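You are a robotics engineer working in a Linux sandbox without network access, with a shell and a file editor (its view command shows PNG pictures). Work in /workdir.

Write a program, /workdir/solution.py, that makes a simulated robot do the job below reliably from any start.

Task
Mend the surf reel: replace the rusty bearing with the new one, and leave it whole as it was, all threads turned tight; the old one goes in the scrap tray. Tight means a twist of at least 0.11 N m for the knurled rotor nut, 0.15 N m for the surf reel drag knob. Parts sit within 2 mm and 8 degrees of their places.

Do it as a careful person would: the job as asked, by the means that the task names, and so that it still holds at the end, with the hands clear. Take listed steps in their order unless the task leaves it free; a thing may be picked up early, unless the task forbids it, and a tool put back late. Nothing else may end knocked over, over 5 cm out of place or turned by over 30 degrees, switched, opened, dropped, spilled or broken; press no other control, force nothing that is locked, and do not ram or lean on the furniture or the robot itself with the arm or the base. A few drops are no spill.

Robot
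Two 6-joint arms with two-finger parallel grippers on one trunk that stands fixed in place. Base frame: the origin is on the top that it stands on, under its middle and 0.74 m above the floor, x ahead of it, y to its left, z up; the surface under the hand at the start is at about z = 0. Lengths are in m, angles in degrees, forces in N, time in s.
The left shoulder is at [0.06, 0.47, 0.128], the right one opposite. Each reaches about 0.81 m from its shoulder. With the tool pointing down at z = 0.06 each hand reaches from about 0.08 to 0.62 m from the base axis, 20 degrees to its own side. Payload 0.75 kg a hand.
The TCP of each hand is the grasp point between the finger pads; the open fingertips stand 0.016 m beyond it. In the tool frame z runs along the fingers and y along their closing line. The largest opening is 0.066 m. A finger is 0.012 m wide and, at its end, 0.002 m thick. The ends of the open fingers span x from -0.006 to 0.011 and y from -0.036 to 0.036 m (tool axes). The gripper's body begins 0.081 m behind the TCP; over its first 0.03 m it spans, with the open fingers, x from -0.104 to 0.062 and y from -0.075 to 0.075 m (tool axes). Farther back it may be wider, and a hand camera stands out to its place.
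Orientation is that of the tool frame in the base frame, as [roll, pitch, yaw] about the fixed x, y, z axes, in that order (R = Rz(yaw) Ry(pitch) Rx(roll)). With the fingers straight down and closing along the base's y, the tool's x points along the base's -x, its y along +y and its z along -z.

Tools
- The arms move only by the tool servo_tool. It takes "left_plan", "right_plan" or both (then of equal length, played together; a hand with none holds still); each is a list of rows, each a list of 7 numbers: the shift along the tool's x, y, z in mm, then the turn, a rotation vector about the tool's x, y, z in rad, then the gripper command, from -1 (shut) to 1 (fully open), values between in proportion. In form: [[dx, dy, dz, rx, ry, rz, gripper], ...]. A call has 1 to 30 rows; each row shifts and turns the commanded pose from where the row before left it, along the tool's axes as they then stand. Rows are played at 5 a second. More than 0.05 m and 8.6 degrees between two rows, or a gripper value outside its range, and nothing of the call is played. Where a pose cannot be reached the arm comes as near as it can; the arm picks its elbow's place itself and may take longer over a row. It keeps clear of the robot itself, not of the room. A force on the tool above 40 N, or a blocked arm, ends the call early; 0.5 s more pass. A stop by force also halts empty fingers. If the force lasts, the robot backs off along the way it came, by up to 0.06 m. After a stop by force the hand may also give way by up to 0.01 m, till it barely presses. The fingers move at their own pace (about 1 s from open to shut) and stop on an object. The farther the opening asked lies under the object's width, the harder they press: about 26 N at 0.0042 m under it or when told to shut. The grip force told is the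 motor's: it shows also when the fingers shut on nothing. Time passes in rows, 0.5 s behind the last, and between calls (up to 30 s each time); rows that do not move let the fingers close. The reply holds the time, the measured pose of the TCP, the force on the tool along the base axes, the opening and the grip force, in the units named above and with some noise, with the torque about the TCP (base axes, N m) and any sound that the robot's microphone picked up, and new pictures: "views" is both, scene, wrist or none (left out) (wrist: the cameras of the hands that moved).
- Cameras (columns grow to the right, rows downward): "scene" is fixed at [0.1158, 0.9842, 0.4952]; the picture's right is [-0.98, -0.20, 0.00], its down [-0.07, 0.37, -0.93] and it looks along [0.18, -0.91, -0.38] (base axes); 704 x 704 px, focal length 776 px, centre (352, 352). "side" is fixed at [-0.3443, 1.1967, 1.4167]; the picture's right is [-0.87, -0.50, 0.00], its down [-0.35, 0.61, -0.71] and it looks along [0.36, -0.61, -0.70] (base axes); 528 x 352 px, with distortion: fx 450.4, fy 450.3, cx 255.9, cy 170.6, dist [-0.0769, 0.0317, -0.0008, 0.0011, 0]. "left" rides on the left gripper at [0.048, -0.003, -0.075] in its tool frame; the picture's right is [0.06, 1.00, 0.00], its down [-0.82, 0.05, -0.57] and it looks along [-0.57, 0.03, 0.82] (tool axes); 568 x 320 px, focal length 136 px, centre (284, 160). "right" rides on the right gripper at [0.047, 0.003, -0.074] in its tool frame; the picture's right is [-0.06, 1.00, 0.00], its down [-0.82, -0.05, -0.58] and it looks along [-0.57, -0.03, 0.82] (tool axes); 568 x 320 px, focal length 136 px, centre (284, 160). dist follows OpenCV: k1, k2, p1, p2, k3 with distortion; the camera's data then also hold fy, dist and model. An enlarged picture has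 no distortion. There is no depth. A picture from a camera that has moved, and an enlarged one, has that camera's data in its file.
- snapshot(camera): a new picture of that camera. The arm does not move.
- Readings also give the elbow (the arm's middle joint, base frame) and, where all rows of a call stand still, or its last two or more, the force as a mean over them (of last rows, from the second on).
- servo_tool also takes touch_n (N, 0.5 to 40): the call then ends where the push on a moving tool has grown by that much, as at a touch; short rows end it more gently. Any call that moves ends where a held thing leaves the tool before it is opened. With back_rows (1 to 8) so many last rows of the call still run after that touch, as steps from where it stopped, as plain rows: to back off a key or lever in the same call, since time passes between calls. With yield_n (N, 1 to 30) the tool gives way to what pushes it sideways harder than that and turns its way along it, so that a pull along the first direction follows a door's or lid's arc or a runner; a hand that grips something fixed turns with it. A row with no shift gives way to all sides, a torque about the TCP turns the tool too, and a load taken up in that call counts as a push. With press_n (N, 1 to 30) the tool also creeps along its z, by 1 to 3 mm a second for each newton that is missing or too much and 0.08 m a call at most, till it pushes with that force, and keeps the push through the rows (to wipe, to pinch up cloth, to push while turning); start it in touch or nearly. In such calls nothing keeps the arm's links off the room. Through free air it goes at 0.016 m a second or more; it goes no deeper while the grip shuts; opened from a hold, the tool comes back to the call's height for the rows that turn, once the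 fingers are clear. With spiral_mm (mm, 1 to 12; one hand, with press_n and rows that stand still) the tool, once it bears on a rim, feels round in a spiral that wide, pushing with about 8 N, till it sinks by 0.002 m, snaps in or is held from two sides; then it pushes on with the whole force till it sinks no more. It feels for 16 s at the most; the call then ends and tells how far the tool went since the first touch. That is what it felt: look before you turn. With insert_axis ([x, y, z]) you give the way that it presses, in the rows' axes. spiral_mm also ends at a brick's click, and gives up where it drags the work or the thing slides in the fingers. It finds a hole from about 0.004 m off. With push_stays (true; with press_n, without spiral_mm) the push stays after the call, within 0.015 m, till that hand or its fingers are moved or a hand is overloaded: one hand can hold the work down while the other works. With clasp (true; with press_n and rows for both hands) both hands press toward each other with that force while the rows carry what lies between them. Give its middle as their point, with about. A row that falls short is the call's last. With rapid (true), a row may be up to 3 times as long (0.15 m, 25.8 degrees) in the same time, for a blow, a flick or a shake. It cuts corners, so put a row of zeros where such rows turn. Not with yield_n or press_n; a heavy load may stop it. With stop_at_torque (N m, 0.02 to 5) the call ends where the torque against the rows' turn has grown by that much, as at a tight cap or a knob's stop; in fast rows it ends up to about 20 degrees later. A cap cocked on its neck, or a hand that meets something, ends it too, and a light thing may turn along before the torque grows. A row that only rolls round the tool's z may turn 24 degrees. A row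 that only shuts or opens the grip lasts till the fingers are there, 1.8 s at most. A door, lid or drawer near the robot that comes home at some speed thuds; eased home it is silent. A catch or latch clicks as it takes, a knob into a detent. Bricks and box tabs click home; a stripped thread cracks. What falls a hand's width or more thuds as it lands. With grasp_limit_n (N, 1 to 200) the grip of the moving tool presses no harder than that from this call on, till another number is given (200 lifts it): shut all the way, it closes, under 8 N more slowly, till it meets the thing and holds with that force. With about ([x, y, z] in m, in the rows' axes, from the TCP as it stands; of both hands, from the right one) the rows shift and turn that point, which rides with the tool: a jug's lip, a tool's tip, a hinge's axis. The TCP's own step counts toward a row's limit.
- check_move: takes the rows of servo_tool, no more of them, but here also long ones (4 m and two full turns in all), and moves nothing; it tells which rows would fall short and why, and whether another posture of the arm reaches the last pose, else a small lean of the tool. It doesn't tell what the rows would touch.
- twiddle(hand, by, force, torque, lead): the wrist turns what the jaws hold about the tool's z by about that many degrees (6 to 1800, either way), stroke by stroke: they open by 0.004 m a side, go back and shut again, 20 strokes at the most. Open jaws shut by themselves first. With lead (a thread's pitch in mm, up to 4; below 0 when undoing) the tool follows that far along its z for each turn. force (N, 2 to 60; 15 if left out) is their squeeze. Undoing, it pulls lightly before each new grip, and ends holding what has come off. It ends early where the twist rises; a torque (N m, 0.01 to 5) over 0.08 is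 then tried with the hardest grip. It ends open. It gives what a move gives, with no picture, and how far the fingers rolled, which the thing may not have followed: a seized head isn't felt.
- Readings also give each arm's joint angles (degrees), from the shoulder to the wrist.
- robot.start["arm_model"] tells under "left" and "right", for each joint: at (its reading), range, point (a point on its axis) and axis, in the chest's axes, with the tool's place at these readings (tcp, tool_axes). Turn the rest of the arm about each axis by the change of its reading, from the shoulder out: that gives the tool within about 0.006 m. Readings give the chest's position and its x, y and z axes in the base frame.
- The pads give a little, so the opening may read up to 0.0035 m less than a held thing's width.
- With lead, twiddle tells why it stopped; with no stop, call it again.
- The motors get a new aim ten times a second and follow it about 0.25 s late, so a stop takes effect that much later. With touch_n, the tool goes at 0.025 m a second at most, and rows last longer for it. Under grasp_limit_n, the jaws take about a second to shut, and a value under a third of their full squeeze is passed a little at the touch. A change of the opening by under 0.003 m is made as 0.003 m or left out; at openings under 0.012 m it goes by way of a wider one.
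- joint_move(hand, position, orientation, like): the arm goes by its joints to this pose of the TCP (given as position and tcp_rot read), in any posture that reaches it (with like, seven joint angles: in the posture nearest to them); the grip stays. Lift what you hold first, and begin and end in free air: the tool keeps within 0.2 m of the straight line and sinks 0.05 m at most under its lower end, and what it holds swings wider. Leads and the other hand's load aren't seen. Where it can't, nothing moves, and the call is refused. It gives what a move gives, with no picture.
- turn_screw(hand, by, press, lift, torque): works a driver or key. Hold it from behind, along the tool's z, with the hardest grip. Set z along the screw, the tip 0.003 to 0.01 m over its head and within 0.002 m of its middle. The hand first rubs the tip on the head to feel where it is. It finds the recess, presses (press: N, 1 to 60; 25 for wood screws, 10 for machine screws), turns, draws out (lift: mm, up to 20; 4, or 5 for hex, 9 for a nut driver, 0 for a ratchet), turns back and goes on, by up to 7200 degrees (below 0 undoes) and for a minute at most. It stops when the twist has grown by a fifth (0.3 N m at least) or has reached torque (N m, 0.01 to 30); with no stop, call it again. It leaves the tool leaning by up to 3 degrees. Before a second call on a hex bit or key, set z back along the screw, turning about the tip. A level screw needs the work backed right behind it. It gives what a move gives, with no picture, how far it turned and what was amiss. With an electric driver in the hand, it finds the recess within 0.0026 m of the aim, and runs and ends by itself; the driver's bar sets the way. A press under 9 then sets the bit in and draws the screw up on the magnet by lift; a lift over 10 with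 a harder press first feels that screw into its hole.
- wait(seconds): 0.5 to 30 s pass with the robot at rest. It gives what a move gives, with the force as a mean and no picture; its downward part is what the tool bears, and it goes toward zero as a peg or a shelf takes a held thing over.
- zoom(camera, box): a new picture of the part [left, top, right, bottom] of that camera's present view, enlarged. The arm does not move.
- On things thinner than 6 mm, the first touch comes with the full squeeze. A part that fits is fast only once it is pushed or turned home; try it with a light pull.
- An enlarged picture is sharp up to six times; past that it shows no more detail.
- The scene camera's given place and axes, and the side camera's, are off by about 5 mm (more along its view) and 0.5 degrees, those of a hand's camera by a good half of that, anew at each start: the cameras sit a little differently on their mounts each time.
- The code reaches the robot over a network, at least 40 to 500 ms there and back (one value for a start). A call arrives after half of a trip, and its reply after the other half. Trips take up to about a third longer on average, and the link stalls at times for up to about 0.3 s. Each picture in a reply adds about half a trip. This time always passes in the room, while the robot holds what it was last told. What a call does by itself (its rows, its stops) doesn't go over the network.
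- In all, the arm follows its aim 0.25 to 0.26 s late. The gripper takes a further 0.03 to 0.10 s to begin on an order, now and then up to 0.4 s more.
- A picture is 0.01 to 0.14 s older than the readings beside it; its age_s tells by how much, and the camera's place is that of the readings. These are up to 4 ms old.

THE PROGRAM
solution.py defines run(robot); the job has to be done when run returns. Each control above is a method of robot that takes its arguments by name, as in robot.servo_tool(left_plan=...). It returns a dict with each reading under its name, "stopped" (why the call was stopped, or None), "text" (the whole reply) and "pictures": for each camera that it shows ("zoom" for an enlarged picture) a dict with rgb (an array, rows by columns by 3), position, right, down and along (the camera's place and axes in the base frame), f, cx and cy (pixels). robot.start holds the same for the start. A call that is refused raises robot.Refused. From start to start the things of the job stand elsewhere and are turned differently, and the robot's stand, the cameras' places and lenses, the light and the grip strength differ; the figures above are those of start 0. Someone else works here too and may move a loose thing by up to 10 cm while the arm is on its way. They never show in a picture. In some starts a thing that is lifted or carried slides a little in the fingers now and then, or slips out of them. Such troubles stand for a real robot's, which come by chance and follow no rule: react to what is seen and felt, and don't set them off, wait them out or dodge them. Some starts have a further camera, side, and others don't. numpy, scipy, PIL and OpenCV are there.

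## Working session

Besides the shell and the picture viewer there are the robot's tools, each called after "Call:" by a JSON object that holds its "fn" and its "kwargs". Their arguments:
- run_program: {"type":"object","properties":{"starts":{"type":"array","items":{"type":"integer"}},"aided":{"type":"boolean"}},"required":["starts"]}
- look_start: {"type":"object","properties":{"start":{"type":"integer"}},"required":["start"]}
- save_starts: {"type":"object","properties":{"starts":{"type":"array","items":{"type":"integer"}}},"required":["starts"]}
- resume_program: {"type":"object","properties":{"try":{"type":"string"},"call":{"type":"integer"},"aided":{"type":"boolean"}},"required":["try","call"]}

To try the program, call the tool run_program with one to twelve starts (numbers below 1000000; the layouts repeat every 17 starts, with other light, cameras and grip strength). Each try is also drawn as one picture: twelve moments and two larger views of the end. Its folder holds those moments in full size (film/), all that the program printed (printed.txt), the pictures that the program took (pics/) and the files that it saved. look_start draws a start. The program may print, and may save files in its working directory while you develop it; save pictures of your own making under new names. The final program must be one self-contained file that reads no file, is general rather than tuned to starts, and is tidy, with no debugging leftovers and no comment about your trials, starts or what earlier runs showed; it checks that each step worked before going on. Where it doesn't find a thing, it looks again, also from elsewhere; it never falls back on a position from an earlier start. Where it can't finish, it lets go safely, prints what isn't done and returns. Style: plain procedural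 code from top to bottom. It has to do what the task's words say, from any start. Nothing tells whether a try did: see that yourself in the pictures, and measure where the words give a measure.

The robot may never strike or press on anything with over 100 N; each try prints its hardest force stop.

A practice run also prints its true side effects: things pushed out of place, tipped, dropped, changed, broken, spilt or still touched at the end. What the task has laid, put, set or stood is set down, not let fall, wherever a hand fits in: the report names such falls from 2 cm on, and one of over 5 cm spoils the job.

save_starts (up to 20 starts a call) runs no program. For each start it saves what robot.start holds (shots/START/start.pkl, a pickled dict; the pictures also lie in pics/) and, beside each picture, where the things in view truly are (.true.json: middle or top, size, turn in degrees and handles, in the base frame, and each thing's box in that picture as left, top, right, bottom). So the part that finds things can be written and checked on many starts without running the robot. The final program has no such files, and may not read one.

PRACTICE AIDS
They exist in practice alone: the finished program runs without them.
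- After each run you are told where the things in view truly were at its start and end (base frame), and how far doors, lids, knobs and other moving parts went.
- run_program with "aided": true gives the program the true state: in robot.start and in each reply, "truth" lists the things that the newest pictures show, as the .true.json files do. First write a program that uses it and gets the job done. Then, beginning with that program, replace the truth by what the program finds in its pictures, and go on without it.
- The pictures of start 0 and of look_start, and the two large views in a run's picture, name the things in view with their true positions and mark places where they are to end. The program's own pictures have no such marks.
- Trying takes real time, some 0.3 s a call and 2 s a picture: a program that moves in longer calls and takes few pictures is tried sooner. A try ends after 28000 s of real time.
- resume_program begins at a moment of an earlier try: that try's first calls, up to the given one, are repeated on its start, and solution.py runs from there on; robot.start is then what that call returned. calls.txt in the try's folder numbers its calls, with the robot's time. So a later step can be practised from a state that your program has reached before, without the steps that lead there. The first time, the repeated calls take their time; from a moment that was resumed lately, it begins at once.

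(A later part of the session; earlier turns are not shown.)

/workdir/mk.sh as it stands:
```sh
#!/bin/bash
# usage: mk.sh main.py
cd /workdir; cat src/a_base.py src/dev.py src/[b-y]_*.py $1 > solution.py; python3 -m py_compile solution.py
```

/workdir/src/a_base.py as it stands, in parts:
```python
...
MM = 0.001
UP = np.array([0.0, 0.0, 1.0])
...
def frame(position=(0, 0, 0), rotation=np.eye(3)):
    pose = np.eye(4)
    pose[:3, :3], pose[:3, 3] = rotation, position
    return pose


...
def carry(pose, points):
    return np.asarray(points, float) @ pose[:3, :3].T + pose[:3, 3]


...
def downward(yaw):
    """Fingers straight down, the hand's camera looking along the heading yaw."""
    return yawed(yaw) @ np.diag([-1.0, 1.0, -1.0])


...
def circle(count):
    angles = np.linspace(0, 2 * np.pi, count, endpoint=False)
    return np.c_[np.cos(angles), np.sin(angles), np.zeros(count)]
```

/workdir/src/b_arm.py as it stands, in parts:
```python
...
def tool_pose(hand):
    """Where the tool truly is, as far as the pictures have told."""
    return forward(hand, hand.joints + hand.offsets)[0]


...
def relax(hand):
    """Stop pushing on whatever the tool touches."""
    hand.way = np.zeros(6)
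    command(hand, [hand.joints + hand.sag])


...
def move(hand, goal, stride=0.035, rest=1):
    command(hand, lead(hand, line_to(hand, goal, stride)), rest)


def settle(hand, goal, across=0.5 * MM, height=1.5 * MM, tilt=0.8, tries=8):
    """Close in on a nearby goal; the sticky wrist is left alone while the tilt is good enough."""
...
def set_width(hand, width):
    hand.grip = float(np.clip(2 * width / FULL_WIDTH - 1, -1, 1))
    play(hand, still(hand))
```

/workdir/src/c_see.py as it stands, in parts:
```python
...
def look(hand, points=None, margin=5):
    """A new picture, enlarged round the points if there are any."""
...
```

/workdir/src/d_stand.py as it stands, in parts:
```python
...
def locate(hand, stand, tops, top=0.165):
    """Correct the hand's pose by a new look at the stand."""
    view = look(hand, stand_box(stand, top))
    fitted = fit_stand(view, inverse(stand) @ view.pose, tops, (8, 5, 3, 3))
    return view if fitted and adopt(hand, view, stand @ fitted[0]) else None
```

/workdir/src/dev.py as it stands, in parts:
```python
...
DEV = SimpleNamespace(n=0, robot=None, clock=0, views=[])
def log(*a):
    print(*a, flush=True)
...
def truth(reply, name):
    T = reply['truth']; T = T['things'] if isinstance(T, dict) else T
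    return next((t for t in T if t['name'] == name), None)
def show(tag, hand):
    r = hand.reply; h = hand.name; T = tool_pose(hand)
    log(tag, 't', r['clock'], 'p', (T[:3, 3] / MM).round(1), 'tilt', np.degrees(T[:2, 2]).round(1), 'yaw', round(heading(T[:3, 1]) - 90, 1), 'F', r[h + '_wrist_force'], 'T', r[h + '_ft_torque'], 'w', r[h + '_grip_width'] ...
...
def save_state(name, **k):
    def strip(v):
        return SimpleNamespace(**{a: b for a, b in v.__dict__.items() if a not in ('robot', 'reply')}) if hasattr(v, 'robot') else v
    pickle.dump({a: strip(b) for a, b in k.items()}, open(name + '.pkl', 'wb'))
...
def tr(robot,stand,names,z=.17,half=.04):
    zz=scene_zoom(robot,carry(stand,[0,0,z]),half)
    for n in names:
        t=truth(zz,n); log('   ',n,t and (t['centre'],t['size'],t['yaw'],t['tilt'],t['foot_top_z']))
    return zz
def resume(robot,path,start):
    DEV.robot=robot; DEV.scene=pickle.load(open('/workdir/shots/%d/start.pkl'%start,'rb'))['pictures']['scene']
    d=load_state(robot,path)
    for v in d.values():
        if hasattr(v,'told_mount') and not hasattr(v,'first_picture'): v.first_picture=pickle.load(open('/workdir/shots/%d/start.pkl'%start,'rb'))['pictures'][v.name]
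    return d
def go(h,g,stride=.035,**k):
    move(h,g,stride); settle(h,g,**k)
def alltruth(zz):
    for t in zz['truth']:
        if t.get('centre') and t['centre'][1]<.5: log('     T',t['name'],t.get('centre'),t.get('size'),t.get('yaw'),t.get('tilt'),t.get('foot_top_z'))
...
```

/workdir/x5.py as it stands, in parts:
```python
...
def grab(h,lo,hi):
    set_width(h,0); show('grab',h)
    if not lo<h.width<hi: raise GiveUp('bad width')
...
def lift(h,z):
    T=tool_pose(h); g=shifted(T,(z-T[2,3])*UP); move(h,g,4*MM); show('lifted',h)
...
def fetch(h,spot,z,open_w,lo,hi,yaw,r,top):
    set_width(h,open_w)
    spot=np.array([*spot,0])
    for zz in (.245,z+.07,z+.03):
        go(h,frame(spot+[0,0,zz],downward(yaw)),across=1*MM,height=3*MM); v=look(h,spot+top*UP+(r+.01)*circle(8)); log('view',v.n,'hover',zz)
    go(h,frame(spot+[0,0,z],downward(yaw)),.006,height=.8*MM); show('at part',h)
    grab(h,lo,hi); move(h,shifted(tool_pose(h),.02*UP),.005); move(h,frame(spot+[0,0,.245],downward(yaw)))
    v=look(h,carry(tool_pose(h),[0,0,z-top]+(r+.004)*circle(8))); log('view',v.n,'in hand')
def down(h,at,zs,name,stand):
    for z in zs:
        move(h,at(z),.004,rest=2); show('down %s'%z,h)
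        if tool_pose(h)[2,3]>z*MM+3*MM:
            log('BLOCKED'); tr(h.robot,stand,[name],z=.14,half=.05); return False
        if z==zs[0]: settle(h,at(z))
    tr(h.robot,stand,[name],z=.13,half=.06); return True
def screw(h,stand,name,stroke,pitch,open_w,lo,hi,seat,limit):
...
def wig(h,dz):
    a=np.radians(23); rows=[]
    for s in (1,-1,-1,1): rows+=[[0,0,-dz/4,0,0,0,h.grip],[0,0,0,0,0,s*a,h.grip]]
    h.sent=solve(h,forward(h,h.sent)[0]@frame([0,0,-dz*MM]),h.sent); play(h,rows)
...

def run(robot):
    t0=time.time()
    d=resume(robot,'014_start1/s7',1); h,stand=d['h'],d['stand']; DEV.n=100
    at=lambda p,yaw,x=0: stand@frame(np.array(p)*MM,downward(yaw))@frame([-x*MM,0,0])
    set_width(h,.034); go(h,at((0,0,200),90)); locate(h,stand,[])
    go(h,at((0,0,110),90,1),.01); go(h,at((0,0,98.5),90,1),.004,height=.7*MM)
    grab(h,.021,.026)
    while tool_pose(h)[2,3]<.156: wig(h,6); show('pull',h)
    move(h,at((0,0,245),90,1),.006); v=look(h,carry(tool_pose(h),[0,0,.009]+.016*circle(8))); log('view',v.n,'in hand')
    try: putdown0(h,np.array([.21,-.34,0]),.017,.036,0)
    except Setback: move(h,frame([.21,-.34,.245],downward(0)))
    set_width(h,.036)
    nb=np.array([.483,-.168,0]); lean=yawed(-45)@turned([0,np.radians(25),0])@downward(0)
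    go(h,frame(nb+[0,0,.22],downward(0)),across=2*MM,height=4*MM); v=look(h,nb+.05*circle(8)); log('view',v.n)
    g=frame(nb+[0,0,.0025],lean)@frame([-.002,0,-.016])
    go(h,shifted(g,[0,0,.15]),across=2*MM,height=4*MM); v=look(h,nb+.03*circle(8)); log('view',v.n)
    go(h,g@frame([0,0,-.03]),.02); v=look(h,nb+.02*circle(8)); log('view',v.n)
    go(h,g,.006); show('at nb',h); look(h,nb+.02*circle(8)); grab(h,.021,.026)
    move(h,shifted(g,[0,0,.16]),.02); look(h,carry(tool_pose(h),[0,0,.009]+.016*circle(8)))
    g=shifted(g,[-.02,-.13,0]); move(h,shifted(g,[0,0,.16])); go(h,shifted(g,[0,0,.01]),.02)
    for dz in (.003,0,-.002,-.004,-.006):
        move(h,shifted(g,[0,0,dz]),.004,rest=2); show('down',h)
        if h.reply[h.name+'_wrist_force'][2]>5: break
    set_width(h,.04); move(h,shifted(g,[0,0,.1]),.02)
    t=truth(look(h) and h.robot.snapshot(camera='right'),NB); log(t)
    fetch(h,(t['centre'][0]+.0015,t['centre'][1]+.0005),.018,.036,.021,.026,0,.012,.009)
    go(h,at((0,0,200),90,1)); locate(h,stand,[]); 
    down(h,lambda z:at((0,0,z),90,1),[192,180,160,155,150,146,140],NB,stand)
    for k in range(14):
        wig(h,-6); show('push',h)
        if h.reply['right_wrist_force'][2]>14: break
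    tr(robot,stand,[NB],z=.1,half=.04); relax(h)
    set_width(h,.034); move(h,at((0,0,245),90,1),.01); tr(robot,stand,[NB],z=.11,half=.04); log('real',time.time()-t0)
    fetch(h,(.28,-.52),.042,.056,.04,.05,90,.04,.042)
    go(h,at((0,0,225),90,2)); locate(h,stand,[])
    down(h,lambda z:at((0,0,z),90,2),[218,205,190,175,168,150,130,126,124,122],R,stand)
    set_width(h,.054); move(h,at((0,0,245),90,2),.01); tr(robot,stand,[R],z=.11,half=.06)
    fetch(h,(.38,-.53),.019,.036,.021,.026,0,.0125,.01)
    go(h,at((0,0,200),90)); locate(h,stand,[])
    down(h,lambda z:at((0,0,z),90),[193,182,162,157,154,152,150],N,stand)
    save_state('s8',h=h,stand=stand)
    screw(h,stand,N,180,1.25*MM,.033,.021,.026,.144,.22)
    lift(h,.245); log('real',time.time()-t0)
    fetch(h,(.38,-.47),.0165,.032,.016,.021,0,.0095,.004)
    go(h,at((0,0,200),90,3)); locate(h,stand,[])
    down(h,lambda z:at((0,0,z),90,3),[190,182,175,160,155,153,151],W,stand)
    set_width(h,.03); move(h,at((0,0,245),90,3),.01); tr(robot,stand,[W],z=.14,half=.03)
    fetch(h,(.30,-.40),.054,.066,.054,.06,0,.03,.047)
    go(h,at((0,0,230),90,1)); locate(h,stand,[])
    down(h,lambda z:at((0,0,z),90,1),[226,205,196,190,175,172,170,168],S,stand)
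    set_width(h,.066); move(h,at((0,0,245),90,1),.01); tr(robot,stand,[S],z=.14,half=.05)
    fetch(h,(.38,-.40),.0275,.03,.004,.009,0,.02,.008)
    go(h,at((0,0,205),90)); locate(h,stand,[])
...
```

```bash
cd /workdir && python3 - <<'E'
s=open('x5.py').read()
head=s[:s.index('def run(robot):')]
body='''
def run(robot):
    t0=time.time()
    d=resume(robot,'014_start1/s7',1); h,stand=d['h'],d['stand']; DEV.n=100
    at=lambda p,yaw,x=0: stand@frame(np.array(p)*MM,downward(yaw))@frame([-x*MM,0,0])
    set_width(h,.034); go(h,at((0,0,200),90)); locate(h,stand,[])
    go(h,at((0,0,110),90,1),.01); go(h,at((0,0,98.5),90,1),.004,height=.7*MM)
    grab(h,.021,.026)
    while tool_pose(h)[2,3]<.156: wig(h,6); show('pull',h)
    move(h,at((0,0,200),90,1),.006); v=look(h,carry(tool_pose(h),[0,0,.009]+.016*circle(8))); log('view',v.n,'in hand')
    go(h,at((0,0,200),90,1)); locate(h,stand,[]); 
    down(h,lambda z:at((0,0,z),90,1),[192,180,160,155,150,146,140],B,stand)
    for k in range(14):
        wig(h,-6); show('push',h)
        if h.reply['right_wrist_force'][2]>14: break
    tr(robot,stand,[B],z=.1,half=.04); relax(h)
    set_width(h,.034); move(h,at((0,0,245),90,1),.01); tr(robot,stand,[B],z=.11,half=.04); log('real',time.time()-t0)
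    fetch(h,(.28,-.52),.042,.056,.04,.05,90,.04,.042)
    go(h,at((0,0,225),90,2)); locate(h,stand,[])
    down(h,lambda z:at((0,0,z),90,2),[218,205,190,175,168,150,130,126,124,122],R,stand)
    set_width(h,.054); move(h,at((0,0,245),90,2),.01); tr(robot,stand,[R],z=.11,half=.06)
    save_state('s8',h=h,stand=stand)
    fetch(h,(.38,-.53),.019,.036,.021,.026,0,.0125,.01)
    go(h,at((0,0,200),90)); locate(h,stand,[])
    down(h,lambda z:at((0,0,z),90),[193,182,162,157,154,152,150],N,stand)
    save_state('s9',h=h,stand=stand)
    screw(h,stand,N,180,1.25*MM,.033,.021,.026,.144,.22)
    lift(h,.2); v=look(h,carry(stand,.134*UP+.02*circle(8))); log('view',v.n,'nut on reel'); lift(h,.245); log('real',time.time()-t0)
    save_state('s10',h=h,stand=stand)
    fetch(h,(.38,-.47),.0165,.032,.016,.021,0,.0095,.004)
    go(h,at((0,0,200),90,3)); locate(h,stand,[])
    down(h,lambda z:at((0,0,z),90,3),[190,182,175,160,155,153,151],W,stand)
    set_width(h,.03); move(h,at((0,0,200),90,3),.01); v=look(h,carry(stand,.14*UP+.02*circle(8))); log('view',v.n,'washer on reel'); move(h,at((0,0,245),90,3),.01); tr(robot,stand,[W],z=.14,half=.03)
    fetch(h,(.30,-.40),.054,.066,.054,.06,0,.03,.047)
    go(h,at((0,0,230),90,1)); locate(h,stand,[])
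    down(h,lambda z:at((0,0,z),90,1),[226,205,196,190,175,172,170,168],S,stand)
    set_width(h,.066); move(h,at((0,0,245),90,1),.01); tr(robot,stand,[S],z=.14,half=.05)
    save_state('s11',h=h,stand=stand)
    fetch(h,(.38,-.40),.0275,.03,.004,.009,0,.02,.008)
    go(h,at((0,0,205),90)); locate(h,stand,[])
    down(h,lambda z:at((0,0,z),90),[200,196,193,191,189],K,stand)
    save_state('s12',h=h,stand=stand)
    screw(h,stand,K,180,1*MM,.048,.004,.009,.187,.26)
    lift(h,.245); alltruth(tr(robot,stand,[],z=.12,half=.1)); log('real',time.time()-t0)
'''
open('x7.py','w').write(head+body)
E
./mk.sh x7.py && echo ok
```

```text
ok
```

Call:
{"fn": "resume_program", "kwargs": {"try": "014_start1", "call": 273, "aided": true}}

```text
start 1: the program crashed; ended at 663 s after 114 calls; force stops 0; side effects: none; picture: runs/027_start1/film.png
truly, at the start (base frame, m): new bearing middle [0.482, -0.169, 0.005], turned 61.0 degrees; reel rotor middle [0.275, -0.18, 0.114], turned -90.0 degrees; surf reel spool middle [0.29, -0.18, 0.141], turned -90.0 degrees; surf reel drag knob middle [0.29, -0.18, 0.169], turned -90.0 degrees; scrap top [0.29, 0.01, 0.004], turned -90.0 degrees; yellow ferrule cap middle [0.345, 0.56, 0.009], turned 90.0 degrees; winding check middle [0.245, 0.56, 0.005], turned -90.0 degrees; tapered fore grip middle [0.375, 0.63, 0.017], turned -90.0 degrees; red lock nut middle [0.245, 0.63, 0.007], turned 90.0 degrees; reel seat middle [0.375, 0.7, 0.037], turned -90.0 degrees; scrap tray middle [0.29, 0.01, 0.012], turned -90.0 degrees
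truly, at the end (base frame, m): new bearing middle [0.482, -0.169, 0.005], turned 61.0 degrees; reel rotor middle [0.276, -0.181, 0.114], turned -85.0 degrees; red shim washer middle [0.377, -0.47, 0.002], turned 177.0 degrees; surf reel spool middle [0.298, -0.399, 0.024], turned -173.0 degrees; knurled rotor nut middle [0.401, -0.574, 0.005], turned -103.0 degrees; surf reel drag knob middle [0.377, -0.399, 0.009], turned -1.0 degrees; rusty bearing middle [0.29, -0.18, 0.086], turned -74.0 degrees; scrap top [0.29, 0.01, 0.004], turned -90.0 degrees; yellow ferrule cap middle [0.345, 0.56, 0.009], turned 90.0 degrees; winding check middle [0.245, 0.56, 0.005], turned -90.0 degrees; tapered fore grip middle [0.375, 0.63, 0.017], turned -90.0 degrees; red lock nut middle [0.245, 0.63, 0.007], turned 90.0 degrees; reel seat middle [0.375, 0.7, 0.037], turned -90.0 degrees
.07, -0.01, -0.01] w 0.0465 33.3  []
down 124 t 628.1 p [ 290.2 -178.4  127. ] tilt [-0.3  0.2] yaw -268.5 F [-8.3, -3.8, 13.0] T [-0.12, 0.03, -0.04] w 0.0465 32.7  []
down 122 t 629.8 p [ 290.3 -178.3  126.3] tilt [-0.3  0.3] yaw -268.4 F [-12.3, -6.2, 19.9] T [-0.21, 0.3, -0.02] w 0.0468 33.1  []
BLOCKED
    reel rotor ([0.276, -0.179, 0.114], [0.094, 0.079, 0.064], -92.0, 0, [0.082, 0.146])
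    reel rotor ([0.276, -0.181, 0.114], [0.094, 0.079, 0.064], -85.0, 0, [0.082, 0.146])
settled 2 [-0.6 -0.1  0. ] [ 0.1 -0.1  0.1]
view 109 hover 0.245
settled 2 [0.8 0.6 1.1] [-0.3  0.1  0.1]
view 110 hover 0.08900000000000001
settled 0 [-0.2  0.9 -1. ] [-0.1  0.2  0.2]
view 111 hover 0.049
settled 3 [ 0.4  0.3 -0.6] [-0.4 -0.3  0.1]
at part t 657.4 p [ 379.6 -530.3   19.6] tilt [-0.3  0.4] yaw -0.1 F [0.2, 0.3, -1.5] T [0.02, -0.03, 0.0] w 0.0356 0.0  []
grab t 658.8 p [ 380.  -530.4   20. ] tilt [-0.2  0.4] yaw -0.1 F [-0.2, -0.2, -0.4] T [-0.03, -0.09, 0.01] w 0.0237 32.6  []
STOPPED t 662.8 p [ 380.9 -533.1  200.1] tilt [-0.1 -0.4] yaw -0.3 F [0.6, 1.4, -1.3] T [0.03, -0.05, 0.01] w 0.0 25.8 stopped in row 5 (right hand): the held thing left the tool; the commanded pose is now the measured one ['stopped in row 5 (right hand): the held thing left the tool; the commanded pose is now the measured one']
Traceback (most recent call last):
  File "solution.py", line 816, in run
    fetch(h,(.38,-.53),.019,.036,.021,.026,0,.0125,.01)
    ~~~~~^^^^^^^^^^^^^^^^^^^^^^^^^^^^^^^^^^^^^^^^^^^^^^
  File "solution.py", line 764, in fetch
    grab(h,lo,hi); move(h,shifted(tool_pose(h),.02*UP),.005); move(h,frame(spot+[0,0,.245],downward(yaw)))
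                                                              ~~~~^^^^^^^^^^^^^^^^^^^^^^^^^^^^^^^^^^^^^^^^
  File "solution.py", line 314, in move
    command(hand, lead(hand, line_to(hand, goal, stride)), rest)
    ~~~~~~~^^^^^^^^^^^^^^^^^^^^^^^^^^^^^^^^^^^^^^^^^^^^^^^^^^^^^
  File "solution.py", line 236, in command
    play(hand, rows + still(hand, rest))
    ~~~~^^^^^^^^^^^^^^^^^^^^^^^^^^^^^^^^
  File "solution.py", line 222, in play
    raise Setback(hand.reply['stopped'] or 'the arm fell short')
<run_path>.Setback: stopped in row 5 (right hand): the held thing left the tool; the commanded pose is now the measured one
```

```bash
cd /workdir && cut -c1-210 runs/027_start1/printed.txt | head -90
```

```text
settled 2 [ 0.2 -0.4  0.2] [ 0.  -0.5 -0. ]
stand fit 101 48 91 0 [-0.5  0.2 -0.4] [-0.03 -0.36 -0.02]
settled 1 [ 0.4 -0.1 -0.2] [ 0.1  0.4 -0. ]
NOT settled [ 0.6 -0.6  0.3] [-0.4 -0.2 -0. ]
grab t 508.1 p [ 291.1 -180.    98.3] tilt [-0.4  0.5] yaw -268.4 F [-3.9, 1.5, 7.4] T [-0.08, -0.1, 0.03] w 0.0226 33.1  []
pull t 510.5 p [ 290.7 -180.5   99.5] tilt [-0.8  0.4] yaw -268.3 F [-1.7, 3.9, -4.3] T [0.13, 0.02, 0.09] w 0.0226 33.2  []
pull t 513.0 p [ 290.8 -180.7  102.9] tilt [-1.   0.1] yaw -267.9 F [0.6, 6.9, -5.4] T [0.04, -0.01, 0.1] w 0.0226 33.1  []
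pull t 515.4 p [ 290.6 -180.5  106.3] tilt [-1.2 -0.2] yaw -267.6 F [0.7, 6.3, -6.2] T [0.02, 0.0, 0.09] w 0.0226 32.6  []
pull t 517.8 p [ 290.8 -180.7  111.3] tilt [-1.3 -0.3] yaw -267.6 F [1.5, 5.6, -7.4] T [0.1, -0.03, 0.15] w 0.0226 33.1  []
pull t 520.3 p [ 290.8 -180.7  116.9] tilt [-1.5 -0.4] yaw -267.5 F [0.9, 5.7, -8.1] T [0.05, -0.02, 0.11] w 0.0226 32.5  []
pull t 522.9 p [ 290.9 -180.7  123.6] tilt [-1.5 -0.5] yaw -268.3 F [0.3, 5.9, -10.4] T [0.14, 0.02, 0.03] w 0.0226 33.2  []
pull t 525.3 p [ 290.7 -180.9  129. ] tilt [-1.4 -0.4] yaw -267.8 F [0.3, 3.9, -7.7] T [0.09, -0.01, 0.11] w 0.0226 33.2  []
pull t 527.7 p [ 290.8 -180.9  134.8] tilt [-1.5 -0.4] yaw -267.8 F [-0.6, 4.0, -6.7] T [0.11, -0.05, 0.1] w 0.0226 32.9  []
pull t 530.1 p [ 290.9 -181.   140.9] tilt [-1.6 -0.5] yaw -268.1 F [0.8, 5.2, -4.5] T [0.07, 0.05, 0.08] w 0.0226 32.9  []
pull t 532.6 p [ 290.9 -180.9  147.3] tilt [-1.5 -0.6] yaw -267.8 F [-1.8, 1.7, -5.4] T [0.04, 0.05, 0.07] w 0.0226 32.8  []
pull t 535.0 p [ 291.6 -183.9  152.5] tilt [-1.6 -1.1] yaw -268.6 F [-3.1, -1.4, -1.0] T [0.02, -0.02, 0.03] w 0.0226 32.7  []
pull t 537.5 p [ 293.5 -184.2  158.1] tilt [-1.7 -0.9] yaw -269.0 F [-4.5, -2.4, -1.3] T [0.04, 0.0, 0.02] w 0.0226 33.4  []
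view 102 in hand
settled 2 [-0.3 -0.3  0.2] [-0.2 -0.2 -0. ]
stand fit 103 47 98 0 [-0.3  0.3  0.3] [-0.05 -0.03 -0.06]
down 192 t 546.6 p [ 293.7 -181.2  191.5] tilt [ 0.1 -0.4] yaw -268.4 F [0.0, -0.2, 0.7] T [-0.09, 0.05, -0.01] w 0.0224 33.1  []
settled 7 [0.1 0.5 0.9] [0.3 0.4 0. ]
down 180 t 557.1 p [ 291.7 -181.1  182.1] tilt [-0. -0.] yaw -268.5 F [-0.8, -0.7, 9.1] T [-0.12, 0.04, -0.04] w 0.0224 32.9  []
down 160 t 559.6 p [ 291.2 -182.7  157.5] tilt [-0.4 -0. ] yaw -268.6 F [-1.2, -0.8, 2.3] T [-0.11, 0.08, -0.01] w 0.0224 33.3  []
down 155 t 561.1 p [ 291.3 -182.8  154.8] tilt [-0.1 -0.5] yaw -268.3 F [-3.0, -5.2, 2.8] T [-0.1, 0.08, -0.04] w 0.0224 33.4  []
down 150 t 562.7 p [ 291.3 -182.7  154.4] tilt [-0.  -0.4] yaw -268.8 F [-7.8, -12.7, 15.9] T [-0.29, 0.16, 0.01] w 0.0224 33.2  []
BLOCKED
    rusty bearing ([0.291, -0.178, 0.141], [0.024, 0.024, 0.009], -72.0, 7, [0.134, 0.147])
push t 565.6 p [ 290.8 -184.4  149.1] tilt [-0.3 -0.3] yaw -267.9 F [-10.5, -15.9, 16.2] T [-0.17, 0.12, 0.1] w 0.0224 33.2  []
    rusty bearing ([0.29, -0.18, 0.136], [0.024, 0.024, 0.009], -71.0, 10, [0.129, 0.143])
    rusty bearing ([0.29, -0.18, 0.136], [0.024, 0.024, 0.009], -71.0, 9, [0.129, 0.143])
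real 73.9571602344513
settled 2 [-0.5 -0.5  2.2] [ 0.  -0.6  0.1]
view 104 hover 0.245
settled 2 [-0.6  0.2 -1.4] [-0.1  0.2  0.4]
view 105 hover 0.11200000000000002
settled 0 [ 0.4  0.3 -1. ] [-0.1  0.1 -0.2]
view 106 hover 0.07200000000000001
NOT settled [-0.1 -0.1 -1.8] [-0.1  0.2  0.3]
at part t 598.5 p [ 280.1 -519.9   43.8] tilt [0.2 0.1] yaw 89.7 F [0.1, 0.0, -1.2] T [-0.03, -0.04, -0.02] w 0.0564 0.1  []
grab t 600.3 p [ 280.5 -520.6   45. ] tilt [ 0.3 -0. ] yaw 89.7 F [-0.8, -0.4, -0.2] T [0.03, -0.07, -0.02] w 0.0465 33.1  []
view 107 in hand
settled 0 [ 0.4  0.2 -0.7] [0.3 0.7 0.1]
stand fit 108 26 57 0 [-0.6  0.5 -0.6] [-0.07 -0.12 -0.  ]
down 218 t 610.2 p [ 293.2 -178.7  220.2] tilt [0.3 0.2] yaw -268.6 F [0.3, -0.3, 0.3] T [-0.08, 0.03, -0.02] w 0.0465 32.9  []
settled 2 [-0.1 -0.5 -1.3] [-0.4 -0.  -0. ]
down 205 t 614.7 p [ 292.6 -181.4  204.2] tilt [-0.  -0.4] yaw -268.5 F [0.0, 0.6, 0.7] T [-0.04, 0.08, 0.03] w 0.0465 33.5  []
down 190 t 616.8 p [ 292.1 -179.   190.5] tilt [-0.2 -0.1] yaw -268.4 F [0.1, -0.1, 0.4] T [-0.05, 0.03, -0.02] w 0.0465 32.6  []
down 175 t 618.8 p [ 292.  -178.9  174.8] tilt [ 0.2 -0.2] yaw -268.5 F [0.2, 0.5, 0.1] T [-0.08, 0.07, -0.02] w 0.0465 32.9  []
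down 168 t 620.4 p [ 290.8 -179.1  165.9] tilt [-0.   0.2] yaw -268.7 F [-1.1, 0.7, 0.3] T [-0.07, 0.01, -0.01] w 0.0465 33.3  []
down 150 t 622.6 p [ 290.4 -179.   152. ] tilt [-0.3  0.3] yaw -268.3 F [-1.9, -0.4, 1.3] T [-0.06, 0.09, 0.0] w 0.0465 33.1  []
down 130 t 625.1 p [ 290.3 -178.8  130.1] tilt [ 0.2 -0.3] yaw -267.9 F [-4.2, 1.1, 2.3] T [-0.07, 0.02, 0.0] w 0.0465 33.0  []
down 126 t 626.7 p [ 290.1 -178.5  127.2] tilt [0.1 0. ] yaw -268.4 F [-6.9, -2.7, 9.3] T [-0.07, -0.01, -0.01] w 0.0465 33.3  []
down 124 t 628.1 p [ 290.2 -178.4  127. ] tilt [-0.3  0.2] yaw -268.5 F [-8.3, -3.8, 13.0] T [-0.12, 0.03, -0.04] w 0.0465 32.7  []
down 122 t 629.8 p [ 290.3 -178.3  126.3] tilt [-0.3  0.3] yaw -268.4 F [-12.3, -6.2, 19.9] T [-0.21, 0.3, -0.02] w 0.0468 33.1  []
BLOCKED
    reel rotor ([0.276, -0.179, 0.114], [0.094, 0.079, 0.064], -92.0, 0, [0.082, 0.146])
    reel rotor ([0.276, -0.181, 0.114], [0.094, 0.079, 0.064], -85.0, 0, [0.082, 0.146])
settled 2 [-0.6 -0.1  0. ] [ 0.1 -0.1  0.1]
view 109 hover 0.245
settled 2 [0.8 0.6 1.1] [-0.3  0.1  0.1]
view 110 hover 0.08900000000000001
settled 0 [-0.2  0.9 -1. ] [-0.1  0.2  0.2]
view 111 hover 0.049
settled 3 [ 0.4  0.3 -0.6] [-0.4 -0.3  0.1]
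at part t 657.4 p [ 379.6 -530.3   19.6] tilt [-0.3  0.4] yaw -0.1 F [0.2, 0.3, -1.5] T [0.02, -0.03, 0.0] w 0.0356 0.0  []
grab t 658.8 p [ 380.  -530.4   20. ] tilt [-0.2  0.4] yaw -0.1 F [-0.2, -0.2, -0.4] T [-0.03, -0.09, 0.01] w 0.0237 32.6  []
STOPPED t 662.8 p [ 380.9 -533.1  200.1] tilt [-0.1 -0.4] yaw -0.3 F [0.6, 1.4, -1.3] T [0.03, -0.05, 0.01] w 0.0 25.8 stopped in row 5 (right hand): the held thing left the tool; the commanded pose is now the 
Traceback (most recent call last):
  File "solution.py", line 816, in run
    fetch(h,(.38,-.53),.019,.036,.021,.026,0,.0125,.01)
    ~~~~~^^^^^^^^^^^^^^^^^^^^^^^^^^^^^^^^^^^^^^^^^^^^^^
  File "solution.py", line 764, in fetch
    grab(h,lo,hi); move(h,shifted(tool_pose(h),.02*UP),.005); move(h,frame(spot+[0,0,.245],downward(yaw)))
                                                              ~~~~^^^^^^^^^^^^^^^^^^^^^^^^^^^^^^^^^^^^^^^^
  File "solution.py", line 314, in move
    command(hand, lead(hand, line_to(hand, goal, stride)), rest)
    ~~~~~~~^^^^^^^^^^^^^^^^^^^^^^^^^^^^^^^^^^^^^^^^^^^^^^^^^^^^^
  File "solution.py", line 236, in command
    play(hand, rows + still(hand, rest))
    ~~~~^^^^^^^^^^^^^^^^^^^^^^^^^^^^^^^^
  File "solution.py", line 222, in play
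    raise Setback(hand.reply['stopped'] or 'the arm fell short')
<run_path>.Setback: stopped in row 5 (right hand): the held thing left the tool; the commanded pose is now the measured one
```

```bash
cd /workdir
tail -5 runs/027_start1/calls.txt | cut -c1-200; python3 - <<'E'
s=open('x7.py').read()
head=s[:s.index('def run(robot):')]
body='''
def where(h,name,near):
    go(h,frame([*near,.25],downward(0)),across=3*MM,height=5*MM)
    t=truth(h.robot.snapshot(camera='right'),name); log('where',t); return np.array(t['centre'][:2])+[.0005,-.0005]
def get(h,name,near,*a):
    for k in range(4):
        try:
            near=where(h,name,near); fetch(h,near,*a); return
        except Setback as e: log('again',e)
def run(robot):
    t0=time.time()
    d=resume(robot,'027_start1/s8',1); h,stand=d['h'],d['stand']; DEV.n=200; h.sent=h.joints.copy(); h.way*=0
    at=lambda p,yaw,x=0: stand@frame(np.array(p)*MM+[-.001,0,0],downward(yaw))@frame([-x*MM,0,0])
    get(h,N,(.38,-.55),.019,.036,.021,.026,0,.0125,.01)
    go(h,at((0,0,200),-90)); locate(h,stand,[])
    down(h,lambda z:at((0,0,z),-90),[193,182,162],N,stand); settle(h,at((0,0,159),-90))
    down(h,lambda z:at((0,0,z),-90),[158,156,154,152,150],N,stand)
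    save_state('s9',h=h,stand=stand)
    screw(h,stand,N,180,1.25*MM,.033,.021,.026,.144,.22)
    lift(h,.2); v=look(h,carry(stand,.134*UP+.02*circle(8))); log('view',v.n,'nut on reel'); lift(h,.245); log('real',time.time()-t0)
    save_state('s10',h=h,stand=stand)
    get(h,W,(.38,-.47),.0165,.032,.016,.021,0,.0095,.004)
    go(h,at((0,0,200),90,3)); locate(h,stand,[])
    down(h,lambda z:at((0,0,z),90,3),[190,182,175,160,155,153,151],W,stand)
    relax(h); set_width(h,.03); move(h,at((0,0,200),90,3),.01); v=look(h,carry(stand,.14*UP+.02*circle(8))); log('view',v.n,'washer on reel'); move(h,at((0,0,245),90,3),.01); tr(robot,stand,[W],z=.14,half=.03)
    get(h,S,(.30,-.40),.054,.066,.054,.06,0,.03,.047)
    go(h,at((0,0,230),90,1)); locate(h,stand,[])
    down(h,lambda z:at((0,0,z),90,1),[226,205,196,190,175,172,170,168],S,stand)
    relax(h); set_width(h,.066); move(h,at((0,0,245),90,1),.01); tr(robot,stand,[S],z=.14,half=.05)
    save_state('s11',h=h,stand=stand)
    get(h,K,(.38,-.40),.0275,.03,.004,.009,0,.02,.008)
    go(h,at((0,0,205),-90)); locate(h,stand,[])
    down(h,lambda z:at((0,0,z),-90),[200,196,193,191,189],K,stand)
    save_state('s12',h=h,stand=stand)
    screw(h,stand,K,180,1*MM,.048,.004,.009,.187,.26)
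    lift(h,.245); alltruth(tr(robot,stand,[],z=.12,half=.1)); log('real',time.time()-t0)
'''
open('x8.py','w').write(head+body)
E
./mk.sh x8.py && echo ok
```

```text
383 656.1 s servo_tool
384 657.4 s servo_tool
385 658.8 s servo_tool
386 660.8 s servo_tool
387 662.8 s servo_tool
ok
```

Call:
{"fn": "resume_program", "kwargs": {"try": "027_start1", "call": 387, "aided": true}}

```text
start 1: the program crashed; ended at 694 s after 23 calls; force stops 1, the hardest at 48 N; side effects: sr rotor is still touched; sr nut is still touched; picture: runs/028_start1/film.png
truly, at the start (base frame, m): new bearing middle [0.482, -0.169, 0.005], turned 61.0 degrees; reel rotor middle [0.275, -0.18, 0.114], turned -90.0 degrees; surf reel spool middle [0.29, -0.18, 0.141], turned -90.0 degrees; surf reel drag knob middle [0.29, -0.18, 0.169], turned -90.0 degrees; scrap top [0.29, 0.01, 0.004], turned -90.0 degrees; yellow ferrule cap middle [0.345, 0.56, 0.009], turned 90.0 degrees; winding check middle [0.245, 0.56, 0.005], turned -90.0 degrees; tapered fore grip middle [0.375, 0.63, 0.017], turned -90.0 degrees; red lock nut middle [0.245, 0.63, 0.007], turned 90.0 degrees; reel seat middle [0.375, 0.7, 0.037], turned -90.0 degrees; scrap tray middle [0.29, 0.01, 0.012], turned -90.0 degrees
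truly, at the end (base frame, m): new bearing middle [0.482, -0.169, 0.005], turned 61.0 degrees; reel rotor middle [0.277, -0.187, 0.159], turned -51.0 degrees; surf reel spool middle [0.298, -0.399, 0.024], turned -173.0 degrees; knurled rotor nut middle [0.33, -0.214, 0.184], turned 56.0 degrees; surf reel drag knob middle [0.377, -0.399, 0.009], turned -1.0 degrees; rusty bearing middle [0.29, -0.18, 0.13], turned -90.0 degrees; scrap top [0.29, 0.01, 0.004], turned -90.0 degrees; scrap tray middle [0.29, 0.01, 0.012], turned -90.0 degrees; yellow ferrule cap middle [0.345, 0.56, 0.009], turned 90.0 degrees; winding check middle [0.245, 0.56, 0.005], turned -90.0 degrees; tapered fore grip middle [0.375, 0.63, 0.017], turned -90.0 degrees; red lock nut middle [0.245, 0.63, 0.007], turned 90.0 degrees; reel seat middle [0.375, 0.7, 0.037], turned -90.0 degrees; leaflet middle [0.541, 0.131, 0.133], turned -89.0 degrees
settled 0 [-0.3  1.8 -4.3] [0.2 0.4 0.1]
where {'name': 'knurled rotor nut', 'centre': [0.379, -0.532, 0.005], 'size': [0.025, 0.025, 0.01], 'yaw': 150.0, 'tilt': 0, 'foot_top_z': [0.0, 0.01]}
settled 1 [-0.7  0.4  1. ] [ 0.  -0.1  0.3]
view 201 hover 0.245
settled 0 [ 0.3  0.7 -1.1] [-0.3  0.1  0. ]
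view 202 hover 0.08900000000000001
settled 1 [0.3 0.4 0.7] [ 0.2 -0.1  0. ]
view 203 hover 0.049
settled 5 [-0.5 -0.1 -0.8] [-0.1  0.2  0.1]
at part t 682.4 p [ 380.  -532.4   19.8] tilt [0.2 0.1] yaw -0.1 F [1.5, -0.8, -1.3] T [-0.05, -0.04, -0.01] w 0.0361 0.1  ['stops so far: 1, the hardest at 48 N']
grab t 683.8 p [ 379.8 -532.4   19.8] tilt [0.2 0.1] yaw -0.1 F [1.6, 0.0, 0.2] T [0.01, -0.06, 0.01] w 0.0237 33.0  ['stops so far: 1, the hardest at 48 N']
view 204 in hand
STOPPED t 694.0 p [ 329.3 -214.7  198.5] tilt [ 3.1 -3.3] yaw -94.0 F [0.7, 0.3, 0.7] T [0.02, -0.02, 0.0] w 0.0237 33.2 stopped in row 2 (right hand): the arm was blocked (hand on something outside); the commanded pose is now the measured one ['stops so far: 2, the hardest at 48 N', 'stopped in row 2 (right hand): the arm was blocked (hand on something outside); the commanded pose is now the measured one']
Traceback (most recent call last):
  File "solution.py", line 809, in run
    go(h,at((0,0,200),-90)); locate(h,stand,[])
    ~~^^^^^^^^^^^^^^^^^^^^^
  File "solution.py", line 134, in go
    move(h,g,stride); settle(h,g,**k)
                      ~~~~~~^^^^^^^^^
  File "solution.py", line 340, in settle
    command(hand, lead(hand, [hand.joints + step]))
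    ~~~~~~~^^^^^^^^^^^^^^^^^^^^^^^^^^^^^^^^^^^^^^^^
  File "solution.py", line 236, in command
    play(hand, rows + still(hand, rest))
    ~~~~^^^^^^^^^^^^^^^^^^^^^^^^^^^^^^^^
  File "solution.py", line 222, in play
    raise Setback(hand.reply['stopped'] or 'the arm fell short')
<run_path>.Setback: stopped in row 2 (right hand): the arm was blocked (hand on something outside); the commanded pose is now the measured one
```

```bash
cd /workdir && python3 - <<'E'
s=open('x8.py').read()
s=s.replace("d=resume(robot,'027_start1/s8',1); h,stand=d['h'],d['stand']; DEV.n=200; h.sent=h.joints.copy(); h.way*=0","d=resume(robot,'014_start1/s7',1); h,stand=d['h'],d['stand']; DEV.n=200")
s=s.replace("    get(h,N,(.38,-.55)","""    move(h,at((0,0,245),90)); fetch(h,(.28,-.52),.042,.056,.04,.05,90,.04,.042)
    go(h,at((0,0,225),90,2)); locate(h,stand,[])
    down(h,lambda z:at((0,0,z),90,2),[218,205,190,175,168,150,130,127,125],R,stand)
    relax(h); set_width(h,.054); move(h,at((0,0,245),90,2),.01); tr(robot,stand,[R],z=.11,half=.06)
    get(h,N,(.38,-.55)""")
s=s.replace("    go(h,at((0,0,200),-90)); locate","    move(h,at((0,0,245),-90)); go(h,at((0,0,200),-90)); locate").replace("    go(h,at((0,0,200),90,3)); locate","    move(h,at((0,0,245),90)); go(h,at((0,0,200),90,3)); locate")
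s=s.replace("    go(h,at((0,0,230),90,1)); locate","    move(h,at((0,0,245),90)); go(h,at((0,0,230),90,1)); locate").replace("    go(h,at((0,0,205),-90)); locate","    move(h,at((0,0,245),-90)); go(h,at((0,0,205),-90)); locate")
open('x8.py','w').write(s)
E
./mk.sh x8.py && echo ok
```

```text
ok
```

Call:
{"fn": "resume_program", "kwargs": {"try": "014_start1", "call": 273, "aided": true}}

```text
start 1: the program crashed; ended at 1066 s after 425 calls; force stops 0; side effects: sr knob is still touched; picture: runs/029_start1/film.png
truly, at the start (base frame, m): new bearing middle [0.482, -0.169, 0.005], turned 61.0 degrees; reel rotor middle [0.275, -0.18, 0.114], turned -90.0 degrees; surf reel spool middle [0.29, -0.18, 0.141], turned -90.0 degrees; surf reel drag knob middle [0.29, -0.18, 0.169], turned -90.0 degrees; scrap top [0.29, 0.01, 0.004], turned -90.0 degrees; yellow ferrule cap middle [0.345, 0.56, 0.009], turned 90.0 degrees; winding check middle [0.245, 0.56, 0.005], turned -90.0 degrees; tapered fore grip middle [0.375, 0.63, 0.017], turned -90.0 degrees; red lock nut middle [0.245, 0.63, 0.007], turned 90.0 degrees; reel seat middle [0.375, 0.7, 0.037], turned -90.0 degrees; scrap tray middle [0.29, 0.01, 0.012], turned -90.0 degrees
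truly, at the end (base frame, m): new bearing middle [0.482, -0.169, 0.005], turned 61.0 degrees; reel rotor middle [0.276, -0.182, 0.114], turned -79.0 degrees; red shim washer middle [0.298, -0.099, 0.002], turned 119.0 degrees; surf reel spool middle [0.29, -0.18, 0.138], turned -82.0 degrees; knurled rotor nut middle [0.29, -0.18, 0.129], turned 61.0 degrees; surf reel drag knob middle [0.29, -0.18, 0.173], turned -125.0 degrees; rusty bearing middle [0.29, -0.18, 0.086], turned -91.0 degrees; scrap top [0.29, 0.01, 0.004], turned -90.0 degrees; scrap tray middle [0.29, 0.01, 0.012], turned -90.0 degrees; yellow ferrule cap middle [0.345, 0.56, 0.009], turned 90.0 degrees; winding check middle [0.245, 0.56, 0.005], turned -90.0 degrees; tapered fore grip middle [0.375, 0.63, 0.017], turned -90.0 degrees; red lock nut middle [0.245, 0.63, 0.007], turned 90.0 degrees; reel seat middle [0.375, 0.7, 0.037], turned -90.0 degrees; leaflet middle [0.541, 0.131, 0.133], turned -89.0 degrees
-0.17, 0.04, 0.05] w 0.006 33.0  []
BLOCKED
    surf reel drag knob ([0.29, -0.18, 0.173], [0.039, 0.039, 0.018], -90.0, 0, [0.164, 0.182])
STOPPED t 1058.9 p [ 291.8 -181.5  192. ] tilt [0.1 0.6] yaw -124.3 F [-0.6, -1.1, 11.6] T [-0.02, -0.03, 0.04] w 0.006 32.2  ['right hand out of reach, approached as far as the arm can: row 2 (row 2: joint 6 at its end (1 is at the shoulder); short by 0.001 m and 9.0 degrees)']
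STOP 0 t 1058.9 p [ 291.8 -181.5  192. ] tilt [0.1 0.6] yaw -124.3 F [-0.6, -1.1, 11.6] T [-0.02, -0.03, 0.04] w 0.006 32.2  ['right hand out of reach, approached as far as the arm can: row 2 (row 2: joint 6 at its end (1 is at the shoulder); short by 0.001 m and 9.0 degrees)']
    surf reel drag knob ([0.29, -0.18, 0.173], [0.039, 0.039, 0.018], -126.0, 0, [0.164, 0.182])
    reel rotor ([0.276, -0.182, 0.114], [0.094, 0.079, 0.064], -79.0, 0, [0.082, 0.146])
    surf reel spool ([0.29, -0.18, 0.138], [0.059, 0.059, 0.048], -82.0, 0, [0.114, 0.162])
grab t 1065.9 p [ 292.3 -181.9  184.5] tilt [-0.4  0.1] yaw 25.1 F [0.0, -1.2, 0.5] T [0.08, -0.06, 0.0] w 0.0382 32.7  []
Traceback (most recent call last):
  File "solution.py", line 777, in screw
    roll(h,stroke,pitch*stroke/360,stop_at_torque=.08); show('stroke %d'%k,h)
    ~~~~^^^^^^^^^^^^^^^^^^^^^^^^^^^^^^^^^^^^^^^^^^^^^^
  File "solution.py", line 262, in roll
    play(hand, [[0, 0, sink / MM / count, 0, 0, np.radians(degrees / count), hand.grip]] * count, **options)
    ~~~~^^^^^^^^^^^^^^^^^^^^^^^^^^^^^^^^^^^^^^^^^^^^^^^^^^^^^^^^^^^^^^^^^^^^^^^^^^^^^^^^^^^^^^^^^^^^^^^^^^^^
  File "solution.py", line 222, in play
    raise Setback(hand.reply['stopped'] or 'the arm fell short')
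<run_path>.Setback: the arm fell short

During handling of the above exception, another exception occurred:

Traceback (most recent call last):
  File "solution.py", line 833, in run
    screw(h,stand,K,180,1*MM,.048,.004,.009,.187,.26)
    ~~~~~^^^^^^^^^^^^^^^^^^^^^^^^^^^^^^^^^^^^^^^^^^^^
  File "solution.py", line 782, in screw
    set_width(h,open_w); roll(h,-150); grab(h,lo,hi)
                                       ~~~~^^^^^^^^^
  File "solution.py", line 742, in grab
    if not lo<h.width<hi: raise GiveUp('bad width')
                          ^^^^^^^^^^^^^^^^^^^^^^^^^
<run_path>.GiveUp: bad width
```

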